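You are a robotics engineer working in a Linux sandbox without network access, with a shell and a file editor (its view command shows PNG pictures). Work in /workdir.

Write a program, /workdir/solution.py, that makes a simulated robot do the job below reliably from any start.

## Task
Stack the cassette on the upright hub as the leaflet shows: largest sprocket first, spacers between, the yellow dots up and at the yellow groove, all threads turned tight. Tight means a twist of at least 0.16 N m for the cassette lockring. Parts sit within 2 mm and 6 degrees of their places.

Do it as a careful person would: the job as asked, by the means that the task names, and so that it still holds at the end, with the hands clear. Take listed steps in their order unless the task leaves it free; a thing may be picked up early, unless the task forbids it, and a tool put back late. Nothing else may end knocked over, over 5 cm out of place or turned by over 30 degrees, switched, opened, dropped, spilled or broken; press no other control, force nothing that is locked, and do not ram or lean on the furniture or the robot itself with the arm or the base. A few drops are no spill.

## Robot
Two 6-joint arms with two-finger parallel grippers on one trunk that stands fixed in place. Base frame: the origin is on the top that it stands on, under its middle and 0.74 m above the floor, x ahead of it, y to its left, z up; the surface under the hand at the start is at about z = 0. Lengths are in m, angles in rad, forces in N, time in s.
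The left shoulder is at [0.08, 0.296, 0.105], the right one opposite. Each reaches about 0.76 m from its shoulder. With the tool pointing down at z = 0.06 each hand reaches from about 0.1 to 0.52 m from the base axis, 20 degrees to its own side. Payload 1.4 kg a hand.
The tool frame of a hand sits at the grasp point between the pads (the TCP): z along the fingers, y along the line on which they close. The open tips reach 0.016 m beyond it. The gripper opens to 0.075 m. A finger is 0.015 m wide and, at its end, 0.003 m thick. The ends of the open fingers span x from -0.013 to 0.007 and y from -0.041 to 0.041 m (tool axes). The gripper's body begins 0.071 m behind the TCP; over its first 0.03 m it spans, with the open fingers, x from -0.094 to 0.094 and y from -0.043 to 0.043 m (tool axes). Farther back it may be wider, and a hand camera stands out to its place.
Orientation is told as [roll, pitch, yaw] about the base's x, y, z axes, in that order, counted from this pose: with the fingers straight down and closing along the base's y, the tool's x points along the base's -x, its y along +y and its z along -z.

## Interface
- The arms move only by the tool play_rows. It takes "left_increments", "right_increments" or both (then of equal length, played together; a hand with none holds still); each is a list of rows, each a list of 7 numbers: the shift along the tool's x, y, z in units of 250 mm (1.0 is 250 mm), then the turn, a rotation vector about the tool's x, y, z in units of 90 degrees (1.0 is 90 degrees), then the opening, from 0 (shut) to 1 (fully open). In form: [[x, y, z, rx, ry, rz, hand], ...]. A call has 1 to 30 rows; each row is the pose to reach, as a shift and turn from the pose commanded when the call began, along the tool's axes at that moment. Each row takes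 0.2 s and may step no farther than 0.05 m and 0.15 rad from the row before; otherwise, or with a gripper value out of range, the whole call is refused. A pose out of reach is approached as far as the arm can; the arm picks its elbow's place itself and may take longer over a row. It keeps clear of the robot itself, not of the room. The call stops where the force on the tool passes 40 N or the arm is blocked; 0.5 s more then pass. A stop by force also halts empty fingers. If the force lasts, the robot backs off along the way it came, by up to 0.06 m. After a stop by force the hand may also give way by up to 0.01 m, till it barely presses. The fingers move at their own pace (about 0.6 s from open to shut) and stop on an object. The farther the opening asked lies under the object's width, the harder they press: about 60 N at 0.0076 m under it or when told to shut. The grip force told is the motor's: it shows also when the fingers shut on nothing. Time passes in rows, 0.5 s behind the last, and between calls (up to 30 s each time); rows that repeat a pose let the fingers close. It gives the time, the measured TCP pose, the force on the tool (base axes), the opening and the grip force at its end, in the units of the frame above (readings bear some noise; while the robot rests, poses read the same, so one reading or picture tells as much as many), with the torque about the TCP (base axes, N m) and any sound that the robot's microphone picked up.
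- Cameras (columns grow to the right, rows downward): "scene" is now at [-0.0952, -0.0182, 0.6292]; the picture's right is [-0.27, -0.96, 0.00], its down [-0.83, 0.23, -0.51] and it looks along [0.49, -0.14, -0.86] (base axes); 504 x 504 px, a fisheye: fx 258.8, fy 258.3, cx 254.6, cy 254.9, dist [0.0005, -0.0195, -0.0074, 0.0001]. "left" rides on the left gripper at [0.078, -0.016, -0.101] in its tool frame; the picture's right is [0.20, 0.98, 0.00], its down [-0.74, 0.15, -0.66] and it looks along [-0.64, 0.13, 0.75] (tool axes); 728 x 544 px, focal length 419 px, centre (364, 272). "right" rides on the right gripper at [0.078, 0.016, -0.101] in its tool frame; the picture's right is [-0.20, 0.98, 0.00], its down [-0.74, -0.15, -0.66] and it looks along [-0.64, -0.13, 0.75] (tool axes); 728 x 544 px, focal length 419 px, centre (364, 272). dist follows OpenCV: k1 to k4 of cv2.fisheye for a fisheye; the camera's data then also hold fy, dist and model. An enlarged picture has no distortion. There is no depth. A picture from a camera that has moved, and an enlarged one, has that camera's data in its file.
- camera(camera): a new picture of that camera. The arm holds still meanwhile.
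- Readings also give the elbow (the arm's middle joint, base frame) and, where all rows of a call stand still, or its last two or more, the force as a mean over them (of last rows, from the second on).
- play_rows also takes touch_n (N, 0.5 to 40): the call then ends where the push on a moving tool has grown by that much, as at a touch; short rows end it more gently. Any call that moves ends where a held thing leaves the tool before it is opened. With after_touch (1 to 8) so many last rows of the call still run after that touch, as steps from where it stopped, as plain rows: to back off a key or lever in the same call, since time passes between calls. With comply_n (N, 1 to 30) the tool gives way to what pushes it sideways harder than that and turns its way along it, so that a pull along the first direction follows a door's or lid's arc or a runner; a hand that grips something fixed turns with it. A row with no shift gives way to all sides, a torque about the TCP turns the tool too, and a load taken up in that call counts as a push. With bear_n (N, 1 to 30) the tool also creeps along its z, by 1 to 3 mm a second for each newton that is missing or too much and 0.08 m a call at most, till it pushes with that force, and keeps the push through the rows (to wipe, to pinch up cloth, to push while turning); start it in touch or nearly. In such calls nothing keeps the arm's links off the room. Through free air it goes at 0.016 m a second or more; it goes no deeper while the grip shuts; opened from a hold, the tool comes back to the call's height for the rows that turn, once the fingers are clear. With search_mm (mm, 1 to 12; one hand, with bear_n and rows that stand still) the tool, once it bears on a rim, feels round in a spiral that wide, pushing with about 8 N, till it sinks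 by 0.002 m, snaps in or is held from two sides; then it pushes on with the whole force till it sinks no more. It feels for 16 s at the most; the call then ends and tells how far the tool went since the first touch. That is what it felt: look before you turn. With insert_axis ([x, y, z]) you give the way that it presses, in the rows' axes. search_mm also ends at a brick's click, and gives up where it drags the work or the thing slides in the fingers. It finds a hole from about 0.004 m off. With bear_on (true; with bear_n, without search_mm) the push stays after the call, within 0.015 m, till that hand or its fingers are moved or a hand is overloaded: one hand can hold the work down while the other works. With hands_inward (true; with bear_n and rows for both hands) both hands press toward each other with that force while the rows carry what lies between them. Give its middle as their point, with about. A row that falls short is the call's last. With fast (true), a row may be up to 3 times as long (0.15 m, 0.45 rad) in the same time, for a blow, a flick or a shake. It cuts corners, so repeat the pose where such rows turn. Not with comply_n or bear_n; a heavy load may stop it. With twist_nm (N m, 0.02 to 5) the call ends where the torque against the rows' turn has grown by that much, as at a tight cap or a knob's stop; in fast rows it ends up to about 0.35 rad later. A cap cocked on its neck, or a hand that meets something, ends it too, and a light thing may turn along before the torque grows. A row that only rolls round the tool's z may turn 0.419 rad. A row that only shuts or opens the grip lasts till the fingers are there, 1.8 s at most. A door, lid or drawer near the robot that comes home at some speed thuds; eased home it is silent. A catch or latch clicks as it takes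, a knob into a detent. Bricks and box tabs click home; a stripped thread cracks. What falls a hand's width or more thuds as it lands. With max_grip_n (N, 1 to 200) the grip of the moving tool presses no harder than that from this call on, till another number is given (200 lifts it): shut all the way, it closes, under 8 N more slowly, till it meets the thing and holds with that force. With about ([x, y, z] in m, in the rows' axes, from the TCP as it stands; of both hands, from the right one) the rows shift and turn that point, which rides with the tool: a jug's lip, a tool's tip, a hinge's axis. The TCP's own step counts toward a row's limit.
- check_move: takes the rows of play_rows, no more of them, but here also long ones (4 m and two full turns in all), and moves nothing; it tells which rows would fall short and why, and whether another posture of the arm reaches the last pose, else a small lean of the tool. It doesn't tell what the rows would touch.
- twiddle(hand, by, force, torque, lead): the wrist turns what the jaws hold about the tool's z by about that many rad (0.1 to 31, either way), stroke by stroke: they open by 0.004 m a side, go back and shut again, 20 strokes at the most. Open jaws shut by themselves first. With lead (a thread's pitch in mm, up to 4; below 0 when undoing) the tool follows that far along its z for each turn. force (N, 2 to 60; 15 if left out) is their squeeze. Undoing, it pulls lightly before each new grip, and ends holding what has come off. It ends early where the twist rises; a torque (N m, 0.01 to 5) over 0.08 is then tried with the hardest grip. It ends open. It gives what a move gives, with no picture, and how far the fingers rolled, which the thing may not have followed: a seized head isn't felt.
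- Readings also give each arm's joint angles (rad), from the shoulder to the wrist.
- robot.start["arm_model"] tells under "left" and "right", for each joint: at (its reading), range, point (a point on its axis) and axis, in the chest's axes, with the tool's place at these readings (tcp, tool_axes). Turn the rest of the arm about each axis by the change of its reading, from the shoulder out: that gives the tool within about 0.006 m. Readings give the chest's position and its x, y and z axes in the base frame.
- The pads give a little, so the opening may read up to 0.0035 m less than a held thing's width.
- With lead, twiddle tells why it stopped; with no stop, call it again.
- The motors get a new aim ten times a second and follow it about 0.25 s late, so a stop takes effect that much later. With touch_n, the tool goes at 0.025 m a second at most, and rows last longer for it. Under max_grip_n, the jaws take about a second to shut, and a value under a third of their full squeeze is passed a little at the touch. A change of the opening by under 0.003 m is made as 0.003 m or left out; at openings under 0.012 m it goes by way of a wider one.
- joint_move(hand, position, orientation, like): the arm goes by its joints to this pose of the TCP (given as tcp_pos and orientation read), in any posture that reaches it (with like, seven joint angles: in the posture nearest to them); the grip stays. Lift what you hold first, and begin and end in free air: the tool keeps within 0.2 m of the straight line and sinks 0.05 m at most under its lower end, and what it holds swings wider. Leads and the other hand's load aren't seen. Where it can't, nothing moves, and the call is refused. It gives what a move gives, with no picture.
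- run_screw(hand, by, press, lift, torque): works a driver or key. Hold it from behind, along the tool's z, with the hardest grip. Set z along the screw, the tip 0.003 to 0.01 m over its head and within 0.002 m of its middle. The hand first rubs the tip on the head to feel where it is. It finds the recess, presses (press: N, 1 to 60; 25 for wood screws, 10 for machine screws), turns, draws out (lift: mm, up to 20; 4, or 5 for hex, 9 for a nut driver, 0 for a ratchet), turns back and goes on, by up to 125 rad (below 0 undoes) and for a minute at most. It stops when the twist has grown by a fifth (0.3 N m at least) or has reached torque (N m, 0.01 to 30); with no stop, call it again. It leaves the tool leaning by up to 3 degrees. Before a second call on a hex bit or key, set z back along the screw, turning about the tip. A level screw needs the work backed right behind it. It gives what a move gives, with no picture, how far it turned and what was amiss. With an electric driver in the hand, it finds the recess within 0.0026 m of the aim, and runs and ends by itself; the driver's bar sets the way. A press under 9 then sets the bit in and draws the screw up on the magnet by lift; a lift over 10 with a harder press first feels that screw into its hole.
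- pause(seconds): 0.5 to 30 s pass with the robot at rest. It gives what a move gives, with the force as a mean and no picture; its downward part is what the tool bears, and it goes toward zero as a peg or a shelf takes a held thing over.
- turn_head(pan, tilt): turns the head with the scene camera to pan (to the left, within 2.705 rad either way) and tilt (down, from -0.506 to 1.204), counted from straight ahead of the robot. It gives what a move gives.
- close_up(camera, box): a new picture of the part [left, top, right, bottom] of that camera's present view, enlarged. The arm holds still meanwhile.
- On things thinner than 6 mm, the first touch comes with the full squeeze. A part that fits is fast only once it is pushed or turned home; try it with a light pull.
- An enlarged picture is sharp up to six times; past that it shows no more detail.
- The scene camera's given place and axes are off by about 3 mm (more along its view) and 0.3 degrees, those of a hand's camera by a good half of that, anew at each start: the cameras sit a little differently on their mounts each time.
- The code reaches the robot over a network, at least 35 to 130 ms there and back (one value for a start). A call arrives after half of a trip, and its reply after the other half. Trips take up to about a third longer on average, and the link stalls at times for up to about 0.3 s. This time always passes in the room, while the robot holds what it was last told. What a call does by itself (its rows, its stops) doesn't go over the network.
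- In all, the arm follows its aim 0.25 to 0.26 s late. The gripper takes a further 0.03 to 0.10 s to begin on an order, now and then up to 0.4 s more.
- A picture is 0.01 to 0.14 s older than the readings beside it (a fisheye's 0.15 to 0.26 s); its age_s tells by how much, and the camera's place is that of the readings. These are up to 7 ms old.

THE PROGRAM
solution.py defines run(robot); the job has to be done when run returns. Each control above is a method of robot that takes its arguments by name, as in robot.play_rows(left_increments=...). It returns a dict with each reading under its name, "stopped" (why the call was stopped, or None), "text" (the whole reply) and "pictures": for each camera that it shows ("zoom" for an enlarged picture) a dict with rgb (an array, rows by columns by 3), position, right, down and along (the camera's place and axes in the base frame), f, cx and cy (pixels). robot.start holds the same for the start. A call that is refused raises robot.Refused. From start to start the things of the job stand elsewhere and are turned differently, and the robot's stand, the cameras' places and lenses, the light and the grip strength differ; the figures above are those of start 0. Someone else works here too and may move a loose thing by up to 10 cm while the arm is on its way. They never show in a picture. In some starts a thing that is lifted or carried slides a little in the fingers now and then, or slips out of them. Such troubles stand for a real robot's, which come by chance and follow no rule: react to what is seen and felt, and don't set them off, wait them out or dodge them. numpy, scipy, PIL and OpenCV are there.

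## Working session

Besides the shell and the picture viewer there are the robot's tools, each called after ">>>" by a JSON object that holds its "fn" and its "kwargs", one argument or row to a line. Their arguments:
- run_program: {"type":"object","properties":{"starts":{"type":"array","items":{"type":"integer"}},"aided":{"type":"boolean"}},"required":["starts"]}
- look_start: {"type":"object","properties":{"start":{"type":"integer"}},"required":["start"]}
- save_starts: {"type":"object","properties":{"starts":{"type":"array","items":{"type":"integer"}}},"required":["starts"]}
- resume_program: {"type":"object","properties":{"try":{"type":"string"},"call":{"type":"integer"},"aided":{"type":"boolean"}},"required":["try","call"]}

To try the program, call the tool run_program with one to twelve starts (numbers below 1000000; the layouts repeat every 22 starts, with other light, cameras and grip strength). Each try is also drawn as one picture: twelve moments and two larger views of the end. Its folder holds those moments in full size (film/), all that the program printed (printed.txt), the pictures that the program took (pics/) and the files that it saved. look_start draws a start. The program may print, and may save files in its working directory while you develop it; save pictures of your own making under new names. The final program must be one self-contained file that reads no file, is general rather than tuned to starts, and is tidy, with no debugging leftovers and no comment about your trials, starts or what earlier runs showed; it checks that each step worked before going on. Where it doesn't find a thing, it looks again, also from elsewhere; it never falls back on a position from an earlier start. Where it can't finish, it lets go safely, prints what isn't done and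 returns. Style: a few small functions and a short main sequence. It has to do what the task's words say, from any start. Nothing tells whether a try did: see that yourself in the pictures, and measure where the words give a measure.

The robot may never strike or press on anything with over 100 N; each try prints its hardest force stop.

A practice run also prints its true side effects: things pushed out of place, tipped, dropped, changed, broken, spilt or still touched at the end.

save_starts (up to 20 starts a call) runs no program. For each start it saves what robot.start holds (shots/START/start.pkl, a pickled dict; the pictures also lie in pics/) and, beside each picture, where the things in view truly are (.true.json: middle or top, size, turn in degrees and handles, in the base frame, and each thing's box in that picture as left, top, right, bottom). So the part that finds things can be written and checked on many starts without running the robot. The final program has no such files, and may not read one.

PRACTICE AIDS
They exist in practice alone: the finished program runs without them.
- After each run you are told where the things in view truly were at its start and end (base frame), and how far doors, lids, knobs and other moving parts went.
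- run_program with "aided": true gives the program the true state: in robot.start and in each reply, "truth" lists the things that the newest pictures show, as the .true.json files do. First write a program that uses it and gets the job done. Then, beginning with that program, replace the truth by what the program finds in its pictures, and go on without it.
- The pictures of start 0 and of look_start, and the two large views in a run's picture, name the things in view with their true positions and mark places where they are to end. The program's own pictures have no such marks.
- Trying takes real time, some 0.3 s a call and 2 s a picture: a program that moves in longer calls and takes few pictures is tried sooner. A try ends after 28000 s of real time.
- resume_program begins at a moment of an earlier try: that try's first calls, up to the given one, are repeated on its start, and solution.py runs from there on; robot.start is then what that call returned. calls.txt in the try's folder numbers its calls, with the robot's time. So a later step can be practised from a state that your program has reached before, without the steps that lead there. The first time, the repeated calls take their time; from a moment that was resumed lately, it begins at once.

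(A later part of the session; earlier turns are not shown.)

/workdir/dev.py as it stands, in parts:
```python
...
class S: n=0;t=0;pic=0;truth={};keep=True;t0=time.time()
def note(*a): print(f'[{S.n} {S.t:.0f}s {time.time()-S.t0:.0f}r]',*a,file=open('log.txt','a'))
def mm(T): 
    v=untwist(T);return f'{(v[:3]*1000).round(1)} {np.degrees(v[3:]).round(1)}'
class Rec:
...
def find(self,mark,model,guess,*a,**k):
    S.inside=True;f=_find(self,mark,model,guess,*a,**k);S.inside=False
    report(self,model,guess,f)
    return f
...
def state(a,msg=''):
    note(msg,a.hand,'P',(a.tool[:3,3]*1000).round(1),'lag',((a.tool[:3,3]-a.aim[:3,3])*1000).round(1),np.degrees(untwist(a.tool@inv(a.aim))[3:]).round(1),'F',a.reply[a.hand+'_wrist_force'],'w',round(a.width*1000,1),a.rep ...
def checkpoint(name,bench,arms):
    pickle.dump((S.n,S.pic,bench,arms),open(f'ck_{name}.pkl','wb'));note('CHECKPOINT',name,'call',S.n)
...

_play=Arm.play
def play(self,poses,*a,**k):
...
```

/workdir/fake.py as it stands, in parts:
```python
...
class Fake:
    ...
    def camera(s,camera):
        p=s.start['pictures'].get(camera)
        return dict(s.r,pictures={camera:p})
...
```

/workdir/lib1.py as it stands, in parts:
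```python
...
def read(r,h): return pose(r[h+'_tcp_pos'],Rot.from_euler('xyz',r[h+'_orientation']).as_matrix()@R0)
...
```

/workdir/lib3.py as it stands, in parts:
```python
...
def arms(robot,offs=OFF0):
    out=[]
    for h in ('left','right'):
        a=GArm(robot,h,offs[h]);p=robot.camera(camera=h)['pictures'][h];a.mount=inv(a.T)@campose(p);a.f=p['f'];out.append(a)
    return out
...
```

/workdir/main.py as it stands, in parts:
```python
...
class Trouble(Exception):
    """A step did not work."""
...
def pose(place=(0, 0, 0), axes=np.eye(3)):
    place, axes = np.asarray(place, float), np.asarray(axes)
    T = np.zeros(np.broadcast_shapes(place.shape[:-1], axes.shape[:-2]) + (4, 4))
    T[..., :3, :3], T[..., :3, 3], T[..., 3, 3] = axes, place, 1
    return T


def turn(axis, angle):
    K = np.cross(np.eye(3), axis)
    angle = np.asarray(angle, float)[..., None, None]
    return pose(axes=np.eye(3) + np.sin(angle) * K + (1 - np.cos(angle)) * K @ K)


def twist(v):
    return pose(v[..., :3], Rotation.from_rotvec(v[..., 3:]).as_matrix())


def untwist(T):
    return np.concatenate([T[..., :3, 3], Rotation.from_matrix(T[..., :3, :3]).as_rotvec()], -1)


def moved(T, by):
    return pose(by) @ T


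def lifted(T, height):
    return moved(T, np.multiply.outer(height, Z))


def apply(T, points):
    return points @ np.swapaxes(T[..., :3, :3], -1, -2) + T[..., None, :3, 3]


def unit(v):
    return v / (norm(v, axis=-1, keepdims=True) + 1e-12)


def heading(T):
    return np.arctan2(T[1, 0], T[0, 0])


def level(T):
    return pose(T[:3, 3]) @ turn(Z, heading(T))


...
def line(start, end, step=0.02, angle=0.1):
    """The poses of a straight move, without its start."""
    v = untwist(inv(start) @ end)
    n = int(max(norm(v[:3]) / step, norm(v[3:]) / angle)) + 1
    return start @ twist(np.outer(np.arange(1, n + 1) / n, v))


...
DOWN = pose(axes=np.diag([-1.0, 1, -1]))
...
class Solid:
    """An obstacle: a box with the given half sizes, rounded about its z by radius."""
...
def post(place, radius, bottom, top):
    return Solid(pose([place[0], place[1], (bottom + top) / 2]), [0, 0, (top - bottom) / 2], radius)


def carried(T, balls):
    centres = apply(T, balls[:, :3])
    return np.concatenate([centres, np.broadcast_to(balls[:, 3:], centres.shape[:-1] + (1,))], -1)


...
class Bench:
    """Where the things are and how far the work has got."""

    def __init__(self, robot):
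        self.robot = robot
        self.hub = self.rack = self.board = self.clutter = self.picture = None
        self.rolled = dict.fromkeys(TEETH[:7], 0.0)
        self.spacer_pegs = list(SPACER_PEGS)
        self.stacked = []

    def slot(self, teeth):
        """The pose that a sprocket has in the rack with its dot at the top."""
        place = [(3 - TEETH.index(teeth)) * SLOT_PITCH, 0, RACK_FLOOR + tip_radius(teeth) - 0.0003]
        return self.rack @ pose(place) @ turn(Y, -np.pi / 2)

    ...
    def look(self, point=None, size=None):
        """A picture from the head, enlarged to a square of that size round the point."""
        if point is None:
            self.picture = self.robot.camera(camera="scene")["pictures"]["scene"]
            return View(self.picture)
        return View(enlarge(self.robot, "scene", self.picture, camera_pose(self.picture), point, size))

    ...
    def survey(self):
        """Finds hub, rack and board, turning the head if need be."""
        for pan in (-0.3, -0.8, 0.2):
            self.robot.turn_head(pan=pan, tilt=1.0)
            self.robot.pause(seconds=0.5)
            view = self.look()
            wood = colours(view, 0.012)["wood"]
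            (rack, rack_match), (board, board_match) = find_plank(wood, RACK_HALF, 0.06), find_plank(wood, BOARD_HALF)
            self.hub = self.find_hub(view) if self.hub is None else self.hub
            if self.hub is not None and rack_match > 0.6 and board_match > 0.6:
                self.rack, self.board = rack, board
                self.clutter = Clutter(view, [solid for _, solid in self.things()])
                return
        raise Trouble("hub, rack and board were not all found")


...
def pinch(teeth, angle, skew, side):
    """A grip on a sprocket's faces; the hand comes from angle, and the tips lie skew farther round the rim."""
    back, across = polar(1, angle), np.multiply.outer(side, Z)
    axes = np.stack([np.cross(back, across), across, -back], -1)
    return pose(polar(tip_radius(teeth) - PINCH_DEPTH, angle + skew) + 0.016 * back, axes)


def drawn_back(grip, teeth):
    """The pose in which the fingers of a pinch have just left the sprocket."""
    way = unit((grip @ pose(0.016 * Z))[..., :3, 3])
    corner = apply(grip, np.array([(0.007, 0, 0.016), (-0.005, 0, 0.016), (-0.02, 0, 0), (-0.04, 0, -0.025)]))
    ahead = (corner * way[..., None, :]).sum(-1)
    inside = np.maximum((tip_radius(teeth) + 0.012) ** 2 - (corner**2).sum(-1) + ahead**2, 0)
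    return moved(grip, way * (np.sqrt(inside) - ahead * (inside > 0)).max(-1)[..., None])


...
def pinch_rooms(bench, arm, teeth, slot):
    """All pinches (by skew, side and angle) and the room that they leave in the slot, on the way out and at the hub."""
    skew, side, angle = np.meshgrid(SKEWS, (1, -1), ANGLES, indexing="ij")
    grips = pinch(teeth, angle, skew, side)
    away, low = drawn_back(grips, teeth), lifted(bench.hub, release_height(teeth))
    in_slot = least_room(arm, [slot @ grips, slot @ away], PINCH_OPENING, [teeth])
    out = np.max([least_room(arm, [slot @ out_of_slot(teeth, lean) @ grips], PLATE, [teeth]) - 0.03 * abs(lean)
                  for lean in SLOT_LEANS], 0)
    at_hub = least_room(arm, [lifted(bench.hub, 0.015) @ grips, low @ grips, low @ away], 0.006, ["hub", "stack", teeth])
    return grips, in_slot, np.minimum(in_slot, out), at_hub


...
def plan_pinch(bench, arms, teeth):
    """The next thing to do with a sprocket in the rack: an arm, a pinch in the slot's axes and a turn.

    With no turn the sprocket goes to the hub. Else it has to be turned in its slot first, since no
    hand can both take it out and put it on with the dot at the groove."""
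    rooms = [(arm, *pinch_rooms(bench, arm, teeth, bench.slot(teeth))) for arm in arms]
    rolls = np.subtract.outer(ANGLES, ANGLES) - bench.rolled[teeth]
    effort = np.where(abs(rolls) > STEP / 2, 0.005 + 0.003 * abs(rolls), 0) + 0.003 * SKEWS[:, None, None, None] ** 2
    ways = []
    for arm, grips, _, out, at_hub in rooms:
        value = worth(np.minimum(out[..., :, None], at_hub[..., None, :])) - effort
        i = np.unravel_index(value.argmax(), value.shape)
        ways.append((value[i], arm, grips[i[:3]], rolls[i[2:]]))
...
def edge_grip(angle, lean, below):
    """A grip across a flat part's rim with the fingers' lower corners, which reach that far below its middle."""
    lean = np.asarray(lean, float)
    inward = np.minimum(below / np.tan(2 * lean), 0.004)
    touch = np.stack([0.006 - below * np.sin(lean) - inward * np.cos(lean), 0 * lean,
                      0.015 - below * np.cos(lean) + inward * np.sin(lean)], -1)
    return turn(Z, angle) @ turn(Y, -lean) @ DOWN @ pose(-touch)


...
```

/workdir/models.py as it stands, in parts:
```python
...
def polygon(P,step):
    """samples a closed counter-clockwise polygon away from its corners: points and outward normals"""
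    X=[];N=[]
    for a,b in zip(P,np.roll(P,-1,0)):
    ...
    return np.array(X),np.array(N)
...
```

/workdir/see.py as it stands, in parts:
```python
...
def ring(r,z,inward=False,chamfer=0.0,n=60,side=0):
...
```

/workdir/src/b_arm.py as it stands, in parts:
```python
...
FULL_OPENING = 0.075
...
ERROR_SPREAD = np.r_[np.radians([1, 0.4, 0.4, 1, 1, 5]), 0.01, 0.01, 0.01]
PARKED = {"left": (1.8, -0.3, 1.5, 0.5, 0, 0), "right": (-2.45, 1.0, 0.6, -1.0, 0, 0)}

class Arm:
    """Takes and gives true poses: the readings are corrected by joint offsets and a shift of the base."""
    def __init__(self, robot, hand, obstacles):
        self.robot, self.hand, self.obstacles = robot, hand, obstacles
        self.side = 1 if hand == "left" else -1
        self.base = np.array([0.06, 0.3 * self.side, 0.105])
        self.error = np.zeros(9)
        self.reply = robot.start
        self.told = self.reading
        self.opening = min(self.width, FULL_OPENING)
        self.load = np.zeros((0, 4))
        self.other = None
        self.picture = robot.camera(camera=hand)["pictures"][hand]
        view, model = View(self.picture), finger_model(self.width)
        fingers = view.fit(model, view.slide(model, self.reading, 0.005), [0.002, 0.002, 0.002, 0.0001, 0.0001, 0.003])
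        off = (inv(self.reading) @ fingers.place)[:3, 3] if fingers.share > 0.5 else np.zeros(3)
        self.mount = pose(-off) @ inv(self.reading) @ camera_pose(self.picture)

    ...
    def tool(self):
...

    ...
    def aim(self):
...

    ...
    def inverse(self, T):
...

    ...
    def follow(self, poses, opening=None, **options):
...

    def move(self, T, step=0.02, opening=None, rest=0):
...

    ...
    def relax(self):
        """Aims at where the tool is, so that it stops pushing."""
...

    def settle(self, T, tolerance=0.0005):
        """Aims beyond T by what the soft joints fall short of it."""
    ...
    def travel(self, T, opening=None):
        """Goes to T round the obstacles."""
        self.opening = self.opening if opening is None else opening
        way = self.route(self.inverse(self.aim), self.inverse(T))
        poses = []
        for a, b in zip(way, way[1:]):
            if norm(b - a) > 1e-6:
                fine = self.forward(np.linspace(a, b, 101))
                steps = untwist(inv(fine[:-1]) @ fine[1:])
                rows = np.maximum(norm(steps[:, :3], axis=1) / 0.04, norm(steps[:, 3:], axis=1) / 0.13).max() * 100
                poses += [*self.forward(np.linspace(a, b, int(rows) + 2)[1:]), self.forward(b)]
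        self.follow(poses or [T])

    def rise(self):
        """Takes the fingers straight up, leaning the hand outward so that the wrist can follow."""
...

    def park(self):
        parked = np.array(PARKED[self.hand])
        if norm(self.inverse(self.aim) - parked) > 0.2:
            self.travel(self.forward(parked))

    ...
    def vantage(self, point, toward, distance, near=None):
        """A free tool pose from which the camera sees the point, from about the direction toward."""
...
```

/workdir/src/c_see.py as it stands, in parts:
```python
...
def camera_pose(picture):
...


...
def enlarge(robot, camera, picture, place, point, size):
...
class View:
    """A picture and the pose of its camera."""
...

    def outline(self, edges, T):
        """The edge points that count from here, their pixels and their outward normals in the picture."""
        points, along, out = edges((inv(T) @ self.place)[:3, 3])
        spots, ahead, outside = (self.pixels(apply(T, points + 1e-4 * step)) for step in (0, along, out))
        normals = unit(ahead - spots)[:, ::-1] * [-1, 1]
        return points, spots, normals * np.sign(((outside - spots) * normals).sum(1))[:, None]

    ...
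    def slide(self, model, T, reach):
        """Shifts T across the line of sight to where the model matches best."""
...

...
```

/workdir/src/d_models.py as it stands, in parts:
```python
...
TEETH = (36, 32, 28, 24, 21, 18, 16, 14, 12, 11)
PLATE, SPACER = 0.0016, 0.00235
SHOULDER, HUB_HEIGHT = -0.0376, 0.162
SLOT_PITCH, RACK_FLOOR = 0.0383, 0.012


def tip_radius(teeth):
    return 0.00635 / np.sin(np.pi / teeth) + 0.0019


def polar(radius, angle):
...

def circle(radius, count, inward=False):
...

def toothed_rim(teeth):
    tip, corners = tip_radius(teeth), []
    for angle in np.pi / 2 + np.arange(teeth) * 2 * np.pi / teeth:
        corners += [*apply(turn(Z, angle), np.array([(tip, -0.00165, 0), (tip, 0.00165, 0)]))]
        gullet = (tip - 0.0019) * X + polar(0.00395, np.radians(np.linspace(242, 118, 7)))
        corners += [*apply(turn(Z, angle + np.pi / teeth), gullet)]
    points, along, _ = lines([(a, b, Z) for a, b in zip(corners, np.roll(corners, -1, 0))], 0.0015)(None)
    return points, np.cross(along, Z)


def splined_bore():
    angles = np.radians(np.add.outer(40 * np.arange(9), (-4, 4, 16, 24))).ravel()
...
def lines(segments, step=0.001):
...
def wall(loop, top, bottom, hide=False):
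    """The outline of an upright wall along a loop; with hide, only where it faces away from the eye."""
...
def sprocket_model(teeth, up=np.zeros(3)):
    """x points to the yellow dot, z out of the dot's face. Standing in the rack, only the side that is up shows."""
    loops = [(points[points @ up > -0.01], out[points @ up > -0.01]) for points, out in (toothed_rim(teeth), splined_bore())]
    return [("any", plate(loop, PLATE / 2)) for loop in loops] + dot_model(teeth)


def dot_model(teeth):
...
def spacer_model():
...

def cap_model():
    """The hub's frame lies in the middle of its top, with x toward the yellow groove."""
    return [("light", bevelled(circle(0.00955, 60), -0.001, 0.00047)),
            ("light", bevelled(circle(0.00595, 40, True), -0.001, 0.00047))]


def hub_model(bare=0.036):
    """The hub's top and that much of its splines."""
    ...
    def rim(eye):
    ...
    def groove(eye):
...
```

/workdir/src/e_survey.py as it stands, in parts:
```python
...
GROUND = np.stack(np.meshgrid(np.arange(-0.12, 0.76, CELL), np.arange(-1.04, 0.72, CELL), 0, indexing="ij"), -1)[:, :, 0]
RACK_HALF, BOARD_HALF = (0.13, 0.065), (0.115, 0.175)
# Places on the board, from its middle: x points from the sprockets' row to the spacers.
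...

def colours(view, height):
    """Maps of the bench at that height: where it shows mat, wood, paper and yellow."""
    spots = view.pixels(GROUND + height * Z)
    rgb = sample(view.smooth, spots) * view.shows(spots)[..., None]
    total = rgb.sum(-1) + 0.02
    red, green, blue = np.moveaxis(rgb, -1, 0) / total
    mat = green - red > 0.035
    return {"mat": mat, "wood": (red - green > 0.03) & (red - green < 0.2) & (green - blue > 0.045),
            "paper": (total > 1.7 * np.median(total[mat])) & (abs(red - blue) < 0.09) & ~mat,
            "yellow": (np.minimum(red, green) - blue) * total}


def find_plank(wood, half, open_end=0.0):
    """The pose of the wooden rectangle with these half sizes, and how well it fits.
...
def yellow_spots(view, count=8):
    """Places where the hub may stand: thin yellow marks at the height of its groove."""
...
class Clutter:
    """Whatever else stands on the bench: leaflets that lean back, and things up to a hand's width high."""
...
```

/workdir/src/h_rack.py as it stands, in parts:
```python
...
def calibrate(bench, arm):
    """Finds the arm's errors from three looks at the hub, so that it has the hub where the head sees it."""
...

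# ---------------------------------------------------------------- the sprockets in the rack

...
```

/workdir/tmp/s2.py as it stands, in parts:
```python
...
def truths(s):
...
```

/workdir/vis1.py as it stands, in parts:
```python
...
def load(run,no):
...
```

```bash
cd /workdir && python3 - <<'EOF'
p='src/d_models.py';s=open(p).read()
s=s.replace('''def toothed_rim(teeth):''','''def polygon(corners):
    points, along, _ = lines([(a, b, Z) for a, b in zip(corners, np.roll(corners, -1, 0))], 0.0015)(None)
    return points, np.cross(along, Z)


def toothed_rim(teeth):''')
s=s.replace('''    points, along, _ = lines([(a, b, Z) for a, b in zip(corners, np.roll(corners, -1, 0))], 0.0015)(None)
    return points, np.cross(along, Z)


def splined''','''    return polygon(corners)


def splined''')
s=s.replace('''    loops = [(points[points @ up > -0.01], out[points @ up > -0.01]) for points, out in (toothed_rim(teeth), splined_bore())]
''','''    loops = [toothed_rim(teeth)] + [splined_bore()] * (teeth > 11)
    loops = [(points[points @ up > -0.01], out[points @ up > -0.01]) for points, out in loops]
''')
s=s.replace('''def cap_model():''','''def lockring_model():
    """Its frame lies in the middle of its knurled head."""
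    knurl = polygon(polar(np.tile((0.02, 0.0192), 48), np.arange(96) * np.pi / 48))
    return [("red", wall(knurl, 0.002, -0.002)), ("red", wall(circle(0.0115, 60, True), 0.0017, -0.002, True))]


def cap_model():''')
s+='''

class Part:
    """A sprocket, a spacer or the lockring. seat is the height of its middle in the hub's frame once it is stacked."""

    def __init__(self, name, model, radius, seat, teeth=0, peg=None):
        self.name, self.model, self.radius, self.seat, self.teeth = name, model, radius, seat, teeth
        self.mark = dot_model(teeth) if teeth else model
        self.peg = None if peg is None else pose(peg) @ turn(Z, np.pi * (teeth > 0))
        self.rolled = 0.0

    def disc(self, T):
        return Solid(T, [0, 0, PLATE / 2], self.radius)

    def balls(self):
        rings = np.arange(self.radius - 0.007, 0.01, -0.022)
        return np.array([(*point, 0.01) for r in rings for point in circle(r, int(r / 0.0035) + 2)[0]])


def cassette():
    """The parts in the order in which they go on the hub."""
    parts = []
    for i, teeth in enumerate(TEETH):
        bottom = SHOULDER + i * (PLATE + SPACER)
        if i:
            parts.append(Part(f"spacer {i}", spacer_model(), 0.0205, bottom - SPACER / 2, peg=SPACER_PEGS[i - 1]))
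        parts.append(Part(f"the {teeth} tooth sprocket", sprocket_model(teeth), tip_radius(teeth), bottom + PLATE / 2,
                          teeth, SPROCKET_PEGS.get(teeth)))
    return parts + [Part("the lockring", lockring_model(), 0.02, 0.00255, peg=LOCKRING_PEG)]
'''
s=s.replace("SLOT_PITCH, RACK_FLOOR = 0.0383, 0.012\n",'''SLOT_PITCH, RACK_FLOOR = 0.0383, 0.012
RACK_HALF, BOARD_HALF = (0.13, 0.065), (0.115, 0.175)
# Places on the board, from its middle: x points from the sprockets' row to the spacers.
SPROCKET_PEGS = {14: (-0.071, 0.132, 0.025), 12: (-0.071, 0.042, 0.025), 11: (-0.071, -0.043, 0.025)}
LOCKRING_PEG = (-0.071, -0.128, 0.028)
SPACER_PEGS = [(0.011, 0.108 - 0.072 * i, 0.0272) for i in range(4)] + [(0.081, 0.144 - 0.072 * i, 0.0272) for i in range(5)]
''')
open(p,'w').write(s)
p='src/e_survey.py';s=open(p).read()
a=s.index('RACK_HALF, BOARD');b=s.index('\n\ndef colours')
s=s[:a]+s[b:]
open(p,'w').write(s)
p='src/b_arm.py';s=open(p).read()
s=s.replace('"right": (-2.45, 1.0, 0.6, -1.0, 0, 0)}','"right": (-2.0, 0.2, 1.1, 0.6, 0, 0)}\nOUT_OF_SIGHT = (-2.45, 1.0, 0.6, -1.0, 0, 0)')
s=s.replace('''    def park(self):
        parked = np.array(PARKED[self.hand])
''','''    def park(self, posture=None):
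        parked = np.array(posture or PARKED[self.hand])
''')
s=s.replace("if norm(self.inverse(self.aim) - parked) > 0.2:","if self.inverse(self.aim)[0] * self.side < abs(parked[0]) - 0.2:")
s=s.replace("/ 0.04, norm(steps[:, 3:], axis=1) / 0.13)","/ 0.046, norm(steps[:, 3:], axis=1) / 0.14)")
open(p,'w').write(s)
p='src/c_see.py';s=open(p).read()
s=s.replace('''    def outline(self, edges, T):''','''    def at_height(self, T, height):
        """T, shifted along the line of sight to that height."""
        sight = T[:3, 3] - self.place[:3, 3]
        return moved(T, sight * (height - T[2, 3]) / sight[2])

    def outline(self, edges, T):''')
open(p,'w').write(s)
EOF
cat > src/f_bench.py <<'EOF'


class Bench:
    """Where the things are and how far the work has got."""

    def __init__(self, robot):
        self.robot = robot
        self.hub = self.rack = self.board = self.clutter = self.picture = None
        self.parts = cassette()
        self.racked, self.stacked = [part for part in self.parts if part.peg is None], []
        self.arms = left, right = Arm(robot, "left", self.obstacles), Arm(robot, "right", self.obstacles)
        left.other, right.other = right, left

    def slot(self, part):
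        """The pose that a sprocket has in the rack with its dot at the top."""
        place = [(3 - TEETH.index(part.teeth)) * SLOT_PITCH, 0, RACK_FLOOR + part.radius - 0.0003]
        return self.rack @ pose(place) @ turn(Y, -np.pi / 2)

    def note_racked(self, part, T):
        """Takes the rack's place and a sprocket's roll from that sprocket's pose."""
        part.rolled = -np.arctan2(T[2, 1], T[2, 0])
        self.rack = turn(Z, np.arctan2(-T[1, 2], -T[0, 2]))
        self.rack = moved(self.rack, T[:3, 3] - self.slot(part)[:3, 3])

    def things(self):
        solids = [("hub", post(self.hub[:3, 3], 0.0175, 0, HUB_HEIGHT)),
                  ("flange", post(self.hub[:3, 3], 0.035, 0, HUB_HEIGHT + SHOULDER - 0.006)),
                  ("foot", Solid(lifted(self.hub, -HUB_HEIGHT), [0.055, 0.055, 0.01])),
                  ("rack", Solid(self.rack, [*RACK_HALF, 0.028])), ("board", Solid(self.board, [*BOARD_HALF, 0.03]))]
        solids += [(part.name, part.disc(self.slot(part))) for part in self.racked]
        return solids + [("hub", part.disc(lifted(self.hub, part.seat))) for part in self.stacked if part.teeth]

    def obstacles(self):
        room = [("room", Solid(pose(place), [9, 9, 9])) for place in (-9 * Z, 9.7 * X, 9.82 * Y)]
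        if self.clutter is None:
            return room + [("unknown", Solid(pose(0.63 * X), [0.5, 9, 0.18]))]
        return room + [("clutter", self.clutter)] + self.things()

    def look(self, point=None, size=None):
        """A picture from the head, enlarged to a square of that size round the point."""
        if point is None:
            self.picture = self.robot.camera(camera="scene")["pictures"]["scene"]
            return View(self.picture)
        return View(enlarge(self.robot, "scene", self.picture, camera_pose(self.picture), point, size))

    def find_hub(self, view):
        for spot in yellow_spots(view):
            close, model = self.look(spot, 0.19), hub_model()
            fit = close.fit(model, close.slide(model, pose(spot) @ turn(Z, np.pi), 0.025), [0.01] * 3 + [0.001] * 3)
            fit = close.fit(model, close.at_height(fit.place, HUB_HEIGHT), [0.01, 0.01, 0.0001, 0.001, 0.001, 0.003])
            if fit.share > 0.55:
                return fit.place
        return None

    def survey(self):
        """Finds hub, rack and board, turning the head if need be."""
        self.arms[0].park()
        self.arms[1].park(OUT_OF_SIGHT)
        for pan in (-0.3, -0.8, 0.2):
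            self.robot.turn_head(pan=pan, tilt=1.0)
            self.robot.pause(seconds=0.5)
            view = self.look()
            wood = colours(view, 0.012)["wood"]
            (rack, rack_match), (board, board_match) = find_plank(wood, RACK_HALF, 0.06), find_plank(wood, BOARD_HALF)
            self.hub = self.find_hub(view) if self.hub is None else self.hub
            if self.hub is not None and rack_match > 0.6 and board_match > 0.6:
                self.rack, self.board = rack, board
                self.clutter = Clutter(view, [solid for _, solid in self.things()])
                return
        raise Trouble("hub, rack and board were not all found")
EOF
cat > src/g_plan.py <<'EOF'


# ---------------------------------------------------------------- choosing grips (tool poses in a part's frame)

ENOUGH_ROOM, LEAST_ROOM = 0.02, 0.005
PINCH_DEPTH, PINCH_OPENING = 0.014, 0.02
STEP = np.radians(5)
ANGLES, SKEWS, SLOT_LEANS = STEP * np.arange(-26, 27), 3 * STEP * np.arange(-7, 8), (0, 0.12, -0.12)
LEANS, AROUND = np.radians([15, 20, 25, 30, 35, 40]), np.radians(np.arange(-180, 180, 10))
HOVER = 0.024


def least_room(arm, poses, width, near):
    return np.minimum(arm.room(arm.inverse(np.array(poses)), width, [near]).min(0), ENOUGH_ROOM)


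def worth(room):
    return np.where(room > LEAST_ROOM, room, -1)


def best(values):
    return np.unravel_index(values.argmax(), values.shape)


def pinch(part, angle, skew, side):
    """A grip on a sprocket's faces; the hand comes from angle, and the tips lie skew farther round the rim."""
    back, across = polar(1, angle), np.multiply.outer(side, Z)
    axes = np.stack([np.cross(back, across), across, -back], -1)
    return pose(polar(part.radius - PINCH_DEPTH, angle + skew) + 0.016 * back, axes)


def drawn_back(part, grip):
    """The pose in which the fingers of a pinch have just left the sprocket."""
    way = unit((grip @ pose(0.016 * Z))[..., :3, 3] * (1, 1, 0))
    corner = apply(grip, np.array([(0.007, 0, 0.016), (-0.005, 0, 0.016), (-0.02, 0, 0), (-0.04, 0, -0.025)]))
    ahead = (corner * way[..., None, :]).sum(-1)
    inside = np.maximum((part.radius + 0.012) ** 2 - (corner**2).sum(-1) + ahead**2, 0)
    return moved(grip, way * (np.sqrt(inside) - ahead * (inside > 0)).max(-1)[..., None])


def out_of_slot(part, lean, share=1.0):
    """Lifts a sprocket, in its slot's axes, by that share of the way out; leaning it lets the wrist reach higher."""
    bottom = -part.radius * X
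    return pose(bottom + np.multiply.outer(share, 0.021 * X)) @ turn(Y, lean * np.square(share)) @ pose(-bottom)


def room_to_lift(arm, part, slot, grips):
    """For each of the leans."""
    return np.array([least_room(arm, [slot @ out_of_slot(part, lean) @ grips], PLATE, part.name) - 0.03 * abs(lean)
                     for lean in SLOT_LEANS])


def pinch_rooms(bench, arm, part):
    """All pinches (by skew, side and angle) and the room that they leave in the slot, on the way out and at the hub."""
    skew, side, angle = np.meshgrid(SKEWS, (1, -1), ANGLES, indexing="ij")
    grips, slot, low = pinch(part, angle, skew, side), bench.slot(part), lifted(bench.hub, part.seat + 0.005)
    away = drawn_back(part, grips)
    in_slot = least_room(arm, [slot @ grips, slot @ away], PINCH_OPENING, part.name)
    at_hub = least_room(arm, [lifted(bench.hub, 0.015) @ grips, low @ grips, low @ away], 0.006, "hub")
    return grips, in_slot, np.minimum(in_slot, room_to_lift(arm, part, slot, grips).max(0)), at_hub


def plan_pinch(bench, part):
    """The next thing to do with a sprocket in the rack: an arm, a pinch in the slot's axes and a turn.

    With no turn the sprocket goes to the hub. Else it has to be turned in its slot first, since no
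    hand can both take it out and put it on with the dot at the groove."""
    rooms = [(arm, *pinch_rooms(bench, arm, part)) for arm in bench.arms]
    rolls = np.subtract.outer(ANGLES, ANGLES) - part.rolled
    effort = np.where(abs(rolls) > STEP / 2, 0.005 + 0.003 * abs(rolls), 0) + 0.003 * SKEWS[:, None, None, None] ** 2
    ways = []
    for arm, grips, _, out, at_hub in rooms:
        value = worth(np.minimum(out[..., :, None], at_hub[..., None, :])) - effort
        ways.append((value.max(), arm, grips[best(value)[:3]], rolls[best(value)[2:]]))
    value, arm, grip, needed = max(ways, key=lambda way: way[0])
    if value < -0.5:
        raise Trouble(f"no hand can take {part.name} from the rack to the hub")
    return (arm, grip, 0) if abs(needed) <= STEP / 2 else plan_roll(part, rooms, needed)


def plan_roll(part, rooms, needed):
    strokes = []
    for (arm, grips, in_slot, _, _), steps in itertools.product(rooms, range(1, int(abs(needed) / STEP) + 2)):
        room = np.lib.stride_tricks.sliding_window_view(in_slot, steps + 1, -1).min(-1)
        angle = min(steps * STEP, abs(needed))
        value = 30 * (worth(room) - 0.001 * SKEWS[:, None, None] ** 2) + angle / abs(needed)
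        skew, side, first = best(value)
        strokes.append((value.max(), arm, grips[skew, side, first + steps * (needed < 0)], np.sign(needed) * angle))
    value, arm, grip, angle = max(strokes, key=lambda stroke: stroke[0])
    if value < 0:
        raise Trouble(f"no hand can turn {part.name} in its slot")
    return arm, grip, angle


def edge_grip(angle, lean, below):
    """A grip across a flat part's rim with the fingers' lower corners, which reach that far below its middle."""
    lean = np.asarray(lean, float)
    inward = np.minimum(below / np.tan(2 * lean), 0.004)
    touch = np.stack([0.006 - below * np.sin(lean) - inward * np.cos(lean), 0 * lean,
                      0.015 - below * np.cos(lean) + inward * np.sin(lean)], -1)
    return turn(Z, angle) @ turn(Y, -lean) @ DOWN @ pose(-touch)


def edge_grips(part):
    """By lean and angle: across two teeth of a sprocket, or beside the rib that carries a ring."""
    below = 0.0025 if part.seat < -0.006 else 0.002
    if not part.teeth:
        return edge_grip(AROUND[abs(np.sin(AROUND)) < 0.8], LEANS[:, None], below)
    tips = polar(part.radius, np.pi / 2 + np.arange(part.teeth) * 2 * np.pi / part.teeth)
    across = np.roll(tips, part.teeth // 2, 0)
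    first, second = np.r_[tips, across], np.r_[across, tips]
    x, y, _ = (first - second).T
    return pose((first + second) / 2) @ edge_grip(np.arctan2(-x, y), LEANS[:, None], below)


def wide_enough(part):
    return min(2 * part.radius + 0.014, FULL_OPENING)


def plan_edge_grip(bench, part):
    """An arm, its grip at the board, and how far a ring is best turned on the way to the hub."""
    grips, peg = edge_grips(part), bench.board @ part.peg
    turns = turn(Z, [0] if part.teeth else AROUND)
    ways = []
    for arm in bench.arms:
        at_peg = least_room(arm, [peg @ grips, lifted(peg, 0.03) @ grips], wide_enough(part), "board")
        at_hub = least_room(arm, [lifted(bench.hub, height) @ turns[:, None, None] @ grips
                                  for height in (HOVER + 0.006, part.seat)], wide_enough(part), "hub")
        value = worth(np.minimum(at_peg, at_hub)) + 0.2 * (at_peg + at_hub) - 0.03 * abs(LEANS[:, None] - LEANS[2])
        wrist = sum(norm(arm.inverse(T @ grips)[..., 4:], axis=-1) for T in (peg, bench.hub @ turns[:, None, None]))
        value -= 0.001 * wrist
        ways.append((value.max(), arm, grips[best(value)[1:]], turns[best(value)[0]]))
    value, arm, grip, turned = max(ways, key=lambda way: way[0])
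    if value < -0.5:
        raise Trouble(f"no hand can take {part.name} from the board to the hub")
    return arm, grip, turned
EOF
python3 - <<'EOF'
p='/workdir/src/h_rack.py';s=open(p).read()
s=s[:s.index('# ---------------------------------------------------------------- the sprockets in the rack')]+'''# ---------------------------------------------------------------- taking a sprocket from the rack

def spot_racked(bench, arm, part, guess, near):
    """The pose of a sprocket in its slot, seen from close to the tool pose near; None if it is not there."""
    arm.travel(arm.vantage(guess[:3, 3], bench.rack[:3, :3] @ (-0.5, 0, 1), 0.1 + 1.6 * part.radius, near), FULL_OPENING)
    view = arm.look(guess[:3, 3], 2 * part.radius + 0.04)
    fit = view.find(part.mark, sprocket_model(part.teeth, guess[2, :3]), guess, 0.02, [0.006] * 3 + [0.03, 0.03, 0.08])
    return fit.place if fit.share > 0.52 else None


def pinch_racked(arm, part, slot, grip):
    """Gives the slot's pose as the hand has felt it."""
    arm.travel(slot @ drawn_back(part, grip), PINCH_OPENING)
    arm.move(slot @ grip, 0.012, rest=1)
    arm.settle(slot @ grip, 0.0012)
    arm.grip(0)
    arm.relax()
    return arm.tool @ inv(grip)


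def roll_in_slot(arm, part, slot, grip, angle):
    """Turns a pinched sprocket just clear of the slot's floor, and lets it stand again."""
    down = slot @ turn(Z, angle)
    arm.follow([*lifted(slot, 0.005) @ turn(Z, np.linspace(0, angle, int(abs(angle) / 0.1) + 2)) @ grip] + [down @ grip] * 2)
    arm.grip(PINCH_OPENING)
    arm.move(down @ drawn_back(part, grip), 0.012)
    part.rolled += angle


def lift_from_slot(bench, arm, part, slot, grip):
    lean = SLOT_LEANS[room_to_lift(arm, part, slot, grip).argmax()]
    arm.follow(slot @ out_of_slot(part, lean, np.arange(1, 6) / 5) @ grip)
    arm.settle(slot @ out_of_slot(part, lean) @ grip, 0.002)
    bench.racked.remove(part)


def fetch_racked(bench, part):
    """Gives the arm that holds the sprocket, and its grip."""
    for _ in range(8):
        arm, grip, angle = plan_pinch(bench, part)
        arm.other.park()
        expected = bench.slot(part) @ turn(Z, part.rolled)
        seen = spot_racked(bench, arm, part, expected, bench.slot(part) @ drawn_back(part, grip))
        if seen is None:
            continue
        bench.note_racked(part, seen)
        if norm(untwist(inv(expected) @ seen) / [0.02, 0.02, 0.02, 0.1, 0.1, 0.06]) > 1:
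            continue
        slot = pinch_racked(arm, part, seen @ turn(Z, -part.rolled), grip)
        if not angle:
            lift_from_slot(bench, arm, part, slot, grip)
            return arm, turn(Z, -part.rolled) @ grip
        roll_in_slot(arm, part, slot, grip, angle)
    raise Trouble(f"{part.name} could not be taken from the rack")


# ---------------------------------------------------------------- taking a part from the board

def spot_pegged(arm, part, guess, reach):
    view = arm.look(guess[:3, 3], 2 * part.radius + 2 * reach)
    fit = view.find(part.mark, part.model, guess, reach, [reach / 4] * 3 + [0.03, 0.03, 0.06])
    return fit.place if fit.share > 0.5 else None


def fetch_pegged(bench, part):
    """Gives the arm that holds the part, and its grip."""
    for _ in range(4):
        arm, grip, turned = plan_edge_grip(bench, part)
        arm.other.park()
        peg = bench.board @ part.peg
        arm.travel(lifted(peg, 0.03) @ grip, wide_enough(part))
        seen = spot_pegged(arm, part, peg, 0.022)
        if seen is None:
            continue
        bench.board = moved(bench.board, seen[:3, 3] - peg[:3, 3])
        arm.follow([*line(arm.aim, lifted(seen, 0.008) @ grip, 0.01), *line(lifted(seen, 0.008) @ grip, seen @ grip, 0.004)])
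        arm.settle(seen @ grip)
        arm.grip(0)
        arm.relax()
        arm.move(lifted(arm.aim, 0.03), 0.008)
        if abs(arm.width + 0.001 - 2 * part.radius) < 0.003:
            return arm, turned @ grip
    raise Trouble(f"{part.name} could not be taken from the board")
'''
open(p,'w').write(s)
EOF
cat > src/i_hub.py <<'EOF'


# ---------------------------------------------------------------- putting a part on the hub

PUSH = 0.006


def wiggle(arm, grip, goal, radius, dither, circles):
    """Takes the held part to goal while it circles and turns to and fro, since it sticks under a plain push."""
    share = np.arange(1, 10 * circles + 1) / (10 * circles)
    start, angle = arm.aim @ inv(grip), 2 * np.pi * circles * share
    way = start @ twist(np.outer(np.minimum(share * circles, 1), untwist(inv(start) @ goal)))
    radii = radius * np.sqrt(abs(np.sin(np.pi * share)))
    arm.follow(way @ pose(polar(radii, angle)) @ turn(Z, dither * np.sin(2 * angle)) @ grip)


def slip_on(arm, hub, grip, start, depth):
    """Works the held part down the hub from the height start to depth; gives the height that it got to."""
    arm.move(lifted(hub, start) @ grip, 0.006, rest=1)
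    arm.settle(lifted(hub, start) @ grip, 0.001)
    sag = inv(grip) @ inv(arm.tool @ inv(grip)) @ arm.aim @ inv(grip)
    sag = inv(arm.tool @ inv(grip)) @ arm.aim @ inv(grip)
    height, stuck = start, 0
    while height > depth and stuck < 3:
        goal = lifted(hub, min(height, start - 0.004) - PUSH) @ sag
        wiggle(arm, grip, goal, 0.001 * (1 + stuck), 0.025 + 0.012 * stuck, 1 + stuck)
        before, height = height, (inv(hub) @ arm.tool @ inv(grip))[2, 3]
        stuck = 0 if height < before - 0.002 else stuck + 1
    return height


def seen_pinch(bench, arm, part, grip, height):
    """The grip as the head sees it, with the sprocket known to be at that height."""
    guess = arm.tool @ inv(grip)
    view = bench.look(guess[:3, 3], 2 * part.radius + 0.03)
    fit = view.find(part.model, part.model, guess, 0.012, [0.002] * 3 + [0.03, 0.03, 0.02])
    if fit.share < 0.35:
        raise Trouble(f"{part.name} is not seen in the hand")
    return inv(view.at_height(fit.place, height)) @ arm.tool


def put_on_pinched(bench, arm, part, grip):
    arm.travel(lifted(bench.hub, 0.015) @ grip)
    height = (arm.tool @ inv(grip))[2, 3]
    for _ in range(4):
        grip = seen_pinch(bench, arm, part, grip, height)
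        if slip_on(arm, bench.hub, grip, 0.005, part.seat + 0.0055) < -0.0045:
            break
        height = HUB_HEIGHT + 0.0012
    else:
        raise Trouble(f"{part.name} does not go on the hub")
    held = level(arm.tool @ inv(grip))
    arm.follow(lifted(held, np.array([0.002, 0.004, 0.004])) @ grip, 0.012)
    arm.move(lifted(held, 0.004) @ drawn_back(part, grip), 0.006)


def line_up(bench, arm, part, grip):
    """The hub's pose and the grip, as the hand's camera sees them from just above the hub."""
    arm.travel(lifted(bench.hub, HOVER + max(part.seat, 0) * 3) @ grip)
    view = arm.look(bench.hub[:3, 3] + 0.012 * Z, 0.075)
    held = view.find(part.mark, part.model, arm.tool @ inv(grip), 0.005, [0.002] * 3 + [0.04, 0.04, 0.06])
    hub = view.find(cap_model(), hub_model(-part.seat), bench.hub, 0.012, [0.004] * 3 + [0.01] * 3)
    if held.share < 0.35 or hub.share < 0.35:
        raise Trouble(f"{part.name} is not seen over the hub")
    return hub.place, inv(held.place) @ arm.tool


def put_on_by_edge(bench, arm, part, grip):
    hub, grip = line_up(bench, arm, part, grip)
    slip_on(arm, hub, grip, 0.005, part.seat + 0.002)
    arm.relax()
    arm.grip(arm.width + 0.008)
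    arm.move(lifted(arm.aim, 0.012 - part.seat), 0.008)


def find_stacked(bench, part):
    """How the part lies on the hub, in the hub's frame; None if it is not seen there."""
    guess = lifted(bench.hub, part.seat)
    view = bench.look(guess[:3, 3], 2 * part.radius + 0.05)
    fit = view.find(part.mark, part.model, guess, 0.02, [0.002] * 3 + [0.08, 0.08, 0.02])
    sight = (fit.place[:3, 3] - view.place[:3, 3])
    on_axis = moved(fit.place, sight * ((bench.hub - fit.place)[:2, 3] @ sight[:2]) / (sight[:2] @ sight[:2]))
    return inv(bench.hub) @ on_axis if fit.share > 0.35 else None


def stack(bench, part):
    fetch, put_on = (fetch_racked, put_on_pinched) if part.peg is None else (fetch_pegged, put_on_by_edge)
    arm, grip = fetch(bench, part)
    arm.load = carried(inv(grip), part.balls())
    put_on(bench, arm, part, grip)
    arm.load = arm.load[:0]
    bench.stacked.append(part)
    arm.park()
    return find_stacked(bench, part)


def prepare(bench):
    for arm in bench.arms:
        arm.rise()
    bench.survey()
    for arm in bench.arms[::-1]:
        arm.other.park()
        calibrate(bench, arm)
EOF
sed -i '/sag = inv(grip) @ inv(arm.tool/d' src/i_hub.py
python3 - <<'EOF'
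p='/workdir/dev.py';s=open(p).read()
a=s.index('def checkpoint');b=s.index('_play=Arm.play')
s=s[:a]+'''import copyreg,types
def checkpoint(name,bench,**extra):
    ms=[(p.model,p.mark) for p in bench.parts]
    for p in bench.parts: p.model=p.mark=None
    pickle.dump((S.n,S.pic,bench,extra),open(f'ck_{name}.pkl','wb'));note('CHECKPOINT',name,'call',S.n)
    for p,m in zip(bench.parts,ms): p.model,p.mark=m
def restore(robot,run,name):
    path=glob.glob(f'/workdir/runs/{run}*/ck_{name}.pkl')[0]
    S.n,S.pic,bench,extra=pickle.load(open(path,'rb'));bench.robot=robot
    for a in bench.arms: a.robot=robot
    for p,q in zip(bench.parts,cassette()): p.model,p.mark,p.seat,p.peg=q.model,q.mark,q.seat,q.peg
    return bench,extra
def spy(name):
    if not hasattr(main,name): return
    f=getattr(main,name)
    def g(*a,**k):
        t=time.time();r=f(*a,**k)
        if name=='plan_pinch':
            arm,grip,angle=r;back=-grip[:3,2];tip=(grip@pose(0.016*Z))[:3,3]
            note('plan',a[1].teeth,arm.hand,'from',round(np.degrees(np.arctan2(back[1],back[0]))),'tip',round(np.degrees(np.arctan2(tip[1],tip[0]))),'side',round(grip[2,1]),'turn',round(np.degrees(angle)),'rolled',round(np.degrees(a[1].rolled),1),round(time.time()-t,1))
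        elif name=='plan_edge_grip':
            arm,grip,T=r;note('plan',a[1].name,arm.hand,'lean',round(np.degrees(np.arccos(-grip[2,2]))),'head',round(np.degrees(np.arctan2(grip[1,2],grip[0,2]))),'turn',round(np.degrees(heading(T))),round(time.time()-t,1))
        elif name=='slip_on': S.hub=a[1];note('slip_on ->',round(r*1000,1),'depth',round(a[4]*1000,1))
        elif name=='wiggle':
            arm,grip=a[:2];hub=inspect.stack()[1].frame.f_locals.get('hub')
            if hub is not None: note('  wiggle',a[3:],'part',mm(inv(hub)@arm.tool@inv(grip)),'aim',mm(inv(hub)@arm.aim@inv(grip)),'F',arm.reply[arm.hand+'_wrist_force'],'w',round(arm.width*1000,1))
        elif name=='find_stacked': note('STACKED',a[1].name,None if r is None else mm(lifted(r,-a[1].seat)))
        elif name=='calibrate': note('error',a[1].hand,np.degrees(a[1].error[:6]),a[1].error[6:]*1000)
        elif name=='seen_pinch': note('grip change',mm(a[3]@inv(r)))
        else:
            for x in list(a)+(list(r) if isinstance(r,tuple) else []):
                if isinstance(x,Arm): state(x,name)
        return r
    setattr(main,name,g);globals()[name]=g
for n in ('plan_pinch','pinch_racked','roll_in_slot','lift_from_slot','plan_edge_grip','slip_on','wiggle','find_stacked','calibrate','seen_pinch','fetch_pegged'): spy(n)

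'''+s[b:]
open(p,'w').write(s)
EOF
cat > solution.py <<'EOF'
import sys; sys.path.insert(0,'/workdir')
from dev import *
def run(robot):
    robot=Rec(robot)
    bench=Bench(robot);prepare(bench)
    for i,part in enumerate(bench.parts[:5]):
        checkpoint(str(i),bench)
        r=stack(bench,part)
        if r is None or abs(r[2,3]-part.seat)>0.0025: break
    checkpoint('end',bench)
EOF
python3 build.py; cat > tmp/p6.py <<'EOF'
import sys; sys.path.insert(0,'/workdir/tmp')
from s2 import *
def setup(s):
    b=Bench(Fake(s));B,R,h=truths(s);b.board,b.rack,b.hub=B,R,pose([*h[:2],HUB_HEIGHT])@turn(Z,np.pi)
    v=View(pickle.load(open(f'shots/{s}/start.pkl','rb'))['pictures']['scene'])
    class C:
        def gap(s,balls): return np.full(balls.shape[:-2],1.0)
    b.clutter=C();return b
if __name__=='__main__':
  for s in range(22):
    b=setup(s);out=[];t=time.time()
    for part in b.parts:
        if part.peg is not None:
            try:
                arm,grip,T=plan_edge_grip(b,part);peg=b.board@part.peg
                r=min(least_room(arm,[peg@grip,lifted(peg,.03)@grip],wide_enough(part),'board'),least_room(arm,[lifted(b.hub,h)@T@grip for h in (.03,part.seat)],wide_enough(part),'hub'))
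                out.append(f'{arm.hand[0]}{round(np.degrees(np.arccos(-grip[2,2])))}/{round(r*1000)}')
            except Trouble: out.append('XXX')
        else: b.racked.remove(part)
        b.stacked.append(part)
    print(s,' '.join(out),round(time.time()-t,1))
EOF
python3 tmp/p6.py
```

```text
0 r25/9 r25/13 r25/17 r25/20 r25/20 r25/20 r25/20 r25/20 r25/20 l25/20 r25/20 r25/20 r25/20 2.6
1 r25/9 r25/13 r25/17 r25/20 r40/15 r25/20 r25/20 r15/7 r25/20 r25/20 r25/20 r25/20 r25/20 2.1
2 l25/9 r25/13 r25/17 r25/20 r25/20 r25/20 r25/20 r25/20 r25/20 r25/20 r25/20 r25/20 r25/20 2.6
3 r25/9 r25/13 r25/17 r25/20 r25/20 r25/20 r25/20 r30/20 r25/20 r25/20 r25/20 r25/20 r25/20 2.5
4 r25/9 r25/13 r25/17 r25/20 r25/20 r25/20 r25/20 r25/19 r25/20 r25/20 r25/20 r25/20 r25/20 1.7
5 r25/9 r25/13 r25/17 r25/20 r40/11 r25/20 r25/20 l25/20 r25/20 r25/20 r25/20 r25/20 r25/20 2.3
6 r25/9 r25/13 r25/17 r25/20 r25/20 r25/20 r25/20 r25/20 r25/20 r25/20 r25/20 r25/20 r25/20 2.4
7 r25/9 r25/13 r25/17 r25/20 r35/13 r25/20 r25/20 r15/10 r25/20 r25/20 r25/20 r25/20 r25/20 1.8
8 r25/9 r25/13 r25/17 r25/20 r25/20 r25/20 r25/20 r25/20 r25/20 r25/20 r25/20 r25/20 r25/20 2.3
9 l25/9 l25/13 r30/17 r30/20 l25/20 l25/20 r30/20 l25/20 r30/20 l25/20 r30/20 l25/20 r30/13 2.3
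10 r25/9 r25/13 r25/17 r25/20 r25/20 r25/20 r25/20 r15/10 r25/20 r25/20 r25/20 r25/20 r25/20 2.0
11 r25/9 r25/13 r25/17 r25/20 r25/20 r25/20 r25/20 r30/20 r25/20 r25/20 r25/20 r25/20 r25/20 2.8
12 r25/9 r25/13 r25/17 r25/20 r25/20 r25/20 r25/20 r30/20 r25/20 r25/20 r25/20 r25/20 r25/20 2.2
13 r25/9 r25/13 r25/17 r25/20 r25/20 r25/20 r25/20 l35/6 r25/20 r25/20 r25/20 r25/20 r25/20 2.1
14 r25/9 r25/13 r25/17 r25/20 r25/20 r25/20 r25/20 r25/20 r25/20 r25/20 r25/20 r25/20 r25/20 2.4
15 r25/9 r25/13 r25/17 r25/20 r25/20 r25/20 r25/20 r25/20 r25/20 r25/20 r25/20 r25/20 r25/20 2.9
16 r25/9 r25/13 r25/17 r25/20 r25/20 r25/20 r25/20 r25/20 r25/20 r25/20 r30/20 r25/20 r25/20 1.7
17 r25/9 r25/13 r25/17 r25/20 r25/20 r25/20 r25/20 r35/19 r25/20 l25/20 r25/20 r25/20 r25/20 2.7
18 r25/9 r25/13 r25/17 r25/20 r30/20 r25/20 r25/20 XXX r25/20 r25/20 r25/20 r25/20 r25/20 1.8
19 r25/9 r25/13 r25/17 r25/20 r25/20 r25/20 r25/20 r25/20 r25/20 r25/20 r25/20 r25/20 r25/20 2.4
20 r25/9 r25/13 r25/17 r25/20 r35/20 r25/20 r25/20 l25/20 r25/20 l30/20 r25/20 r25/20 r25/20 2.5
21 r25/9 r25/13 r25/17 r25/20 r40/14 r25/20 r25/20 r25/20 r25/20 r25/20 r25/20 r25/20 r25/20 2.2
```

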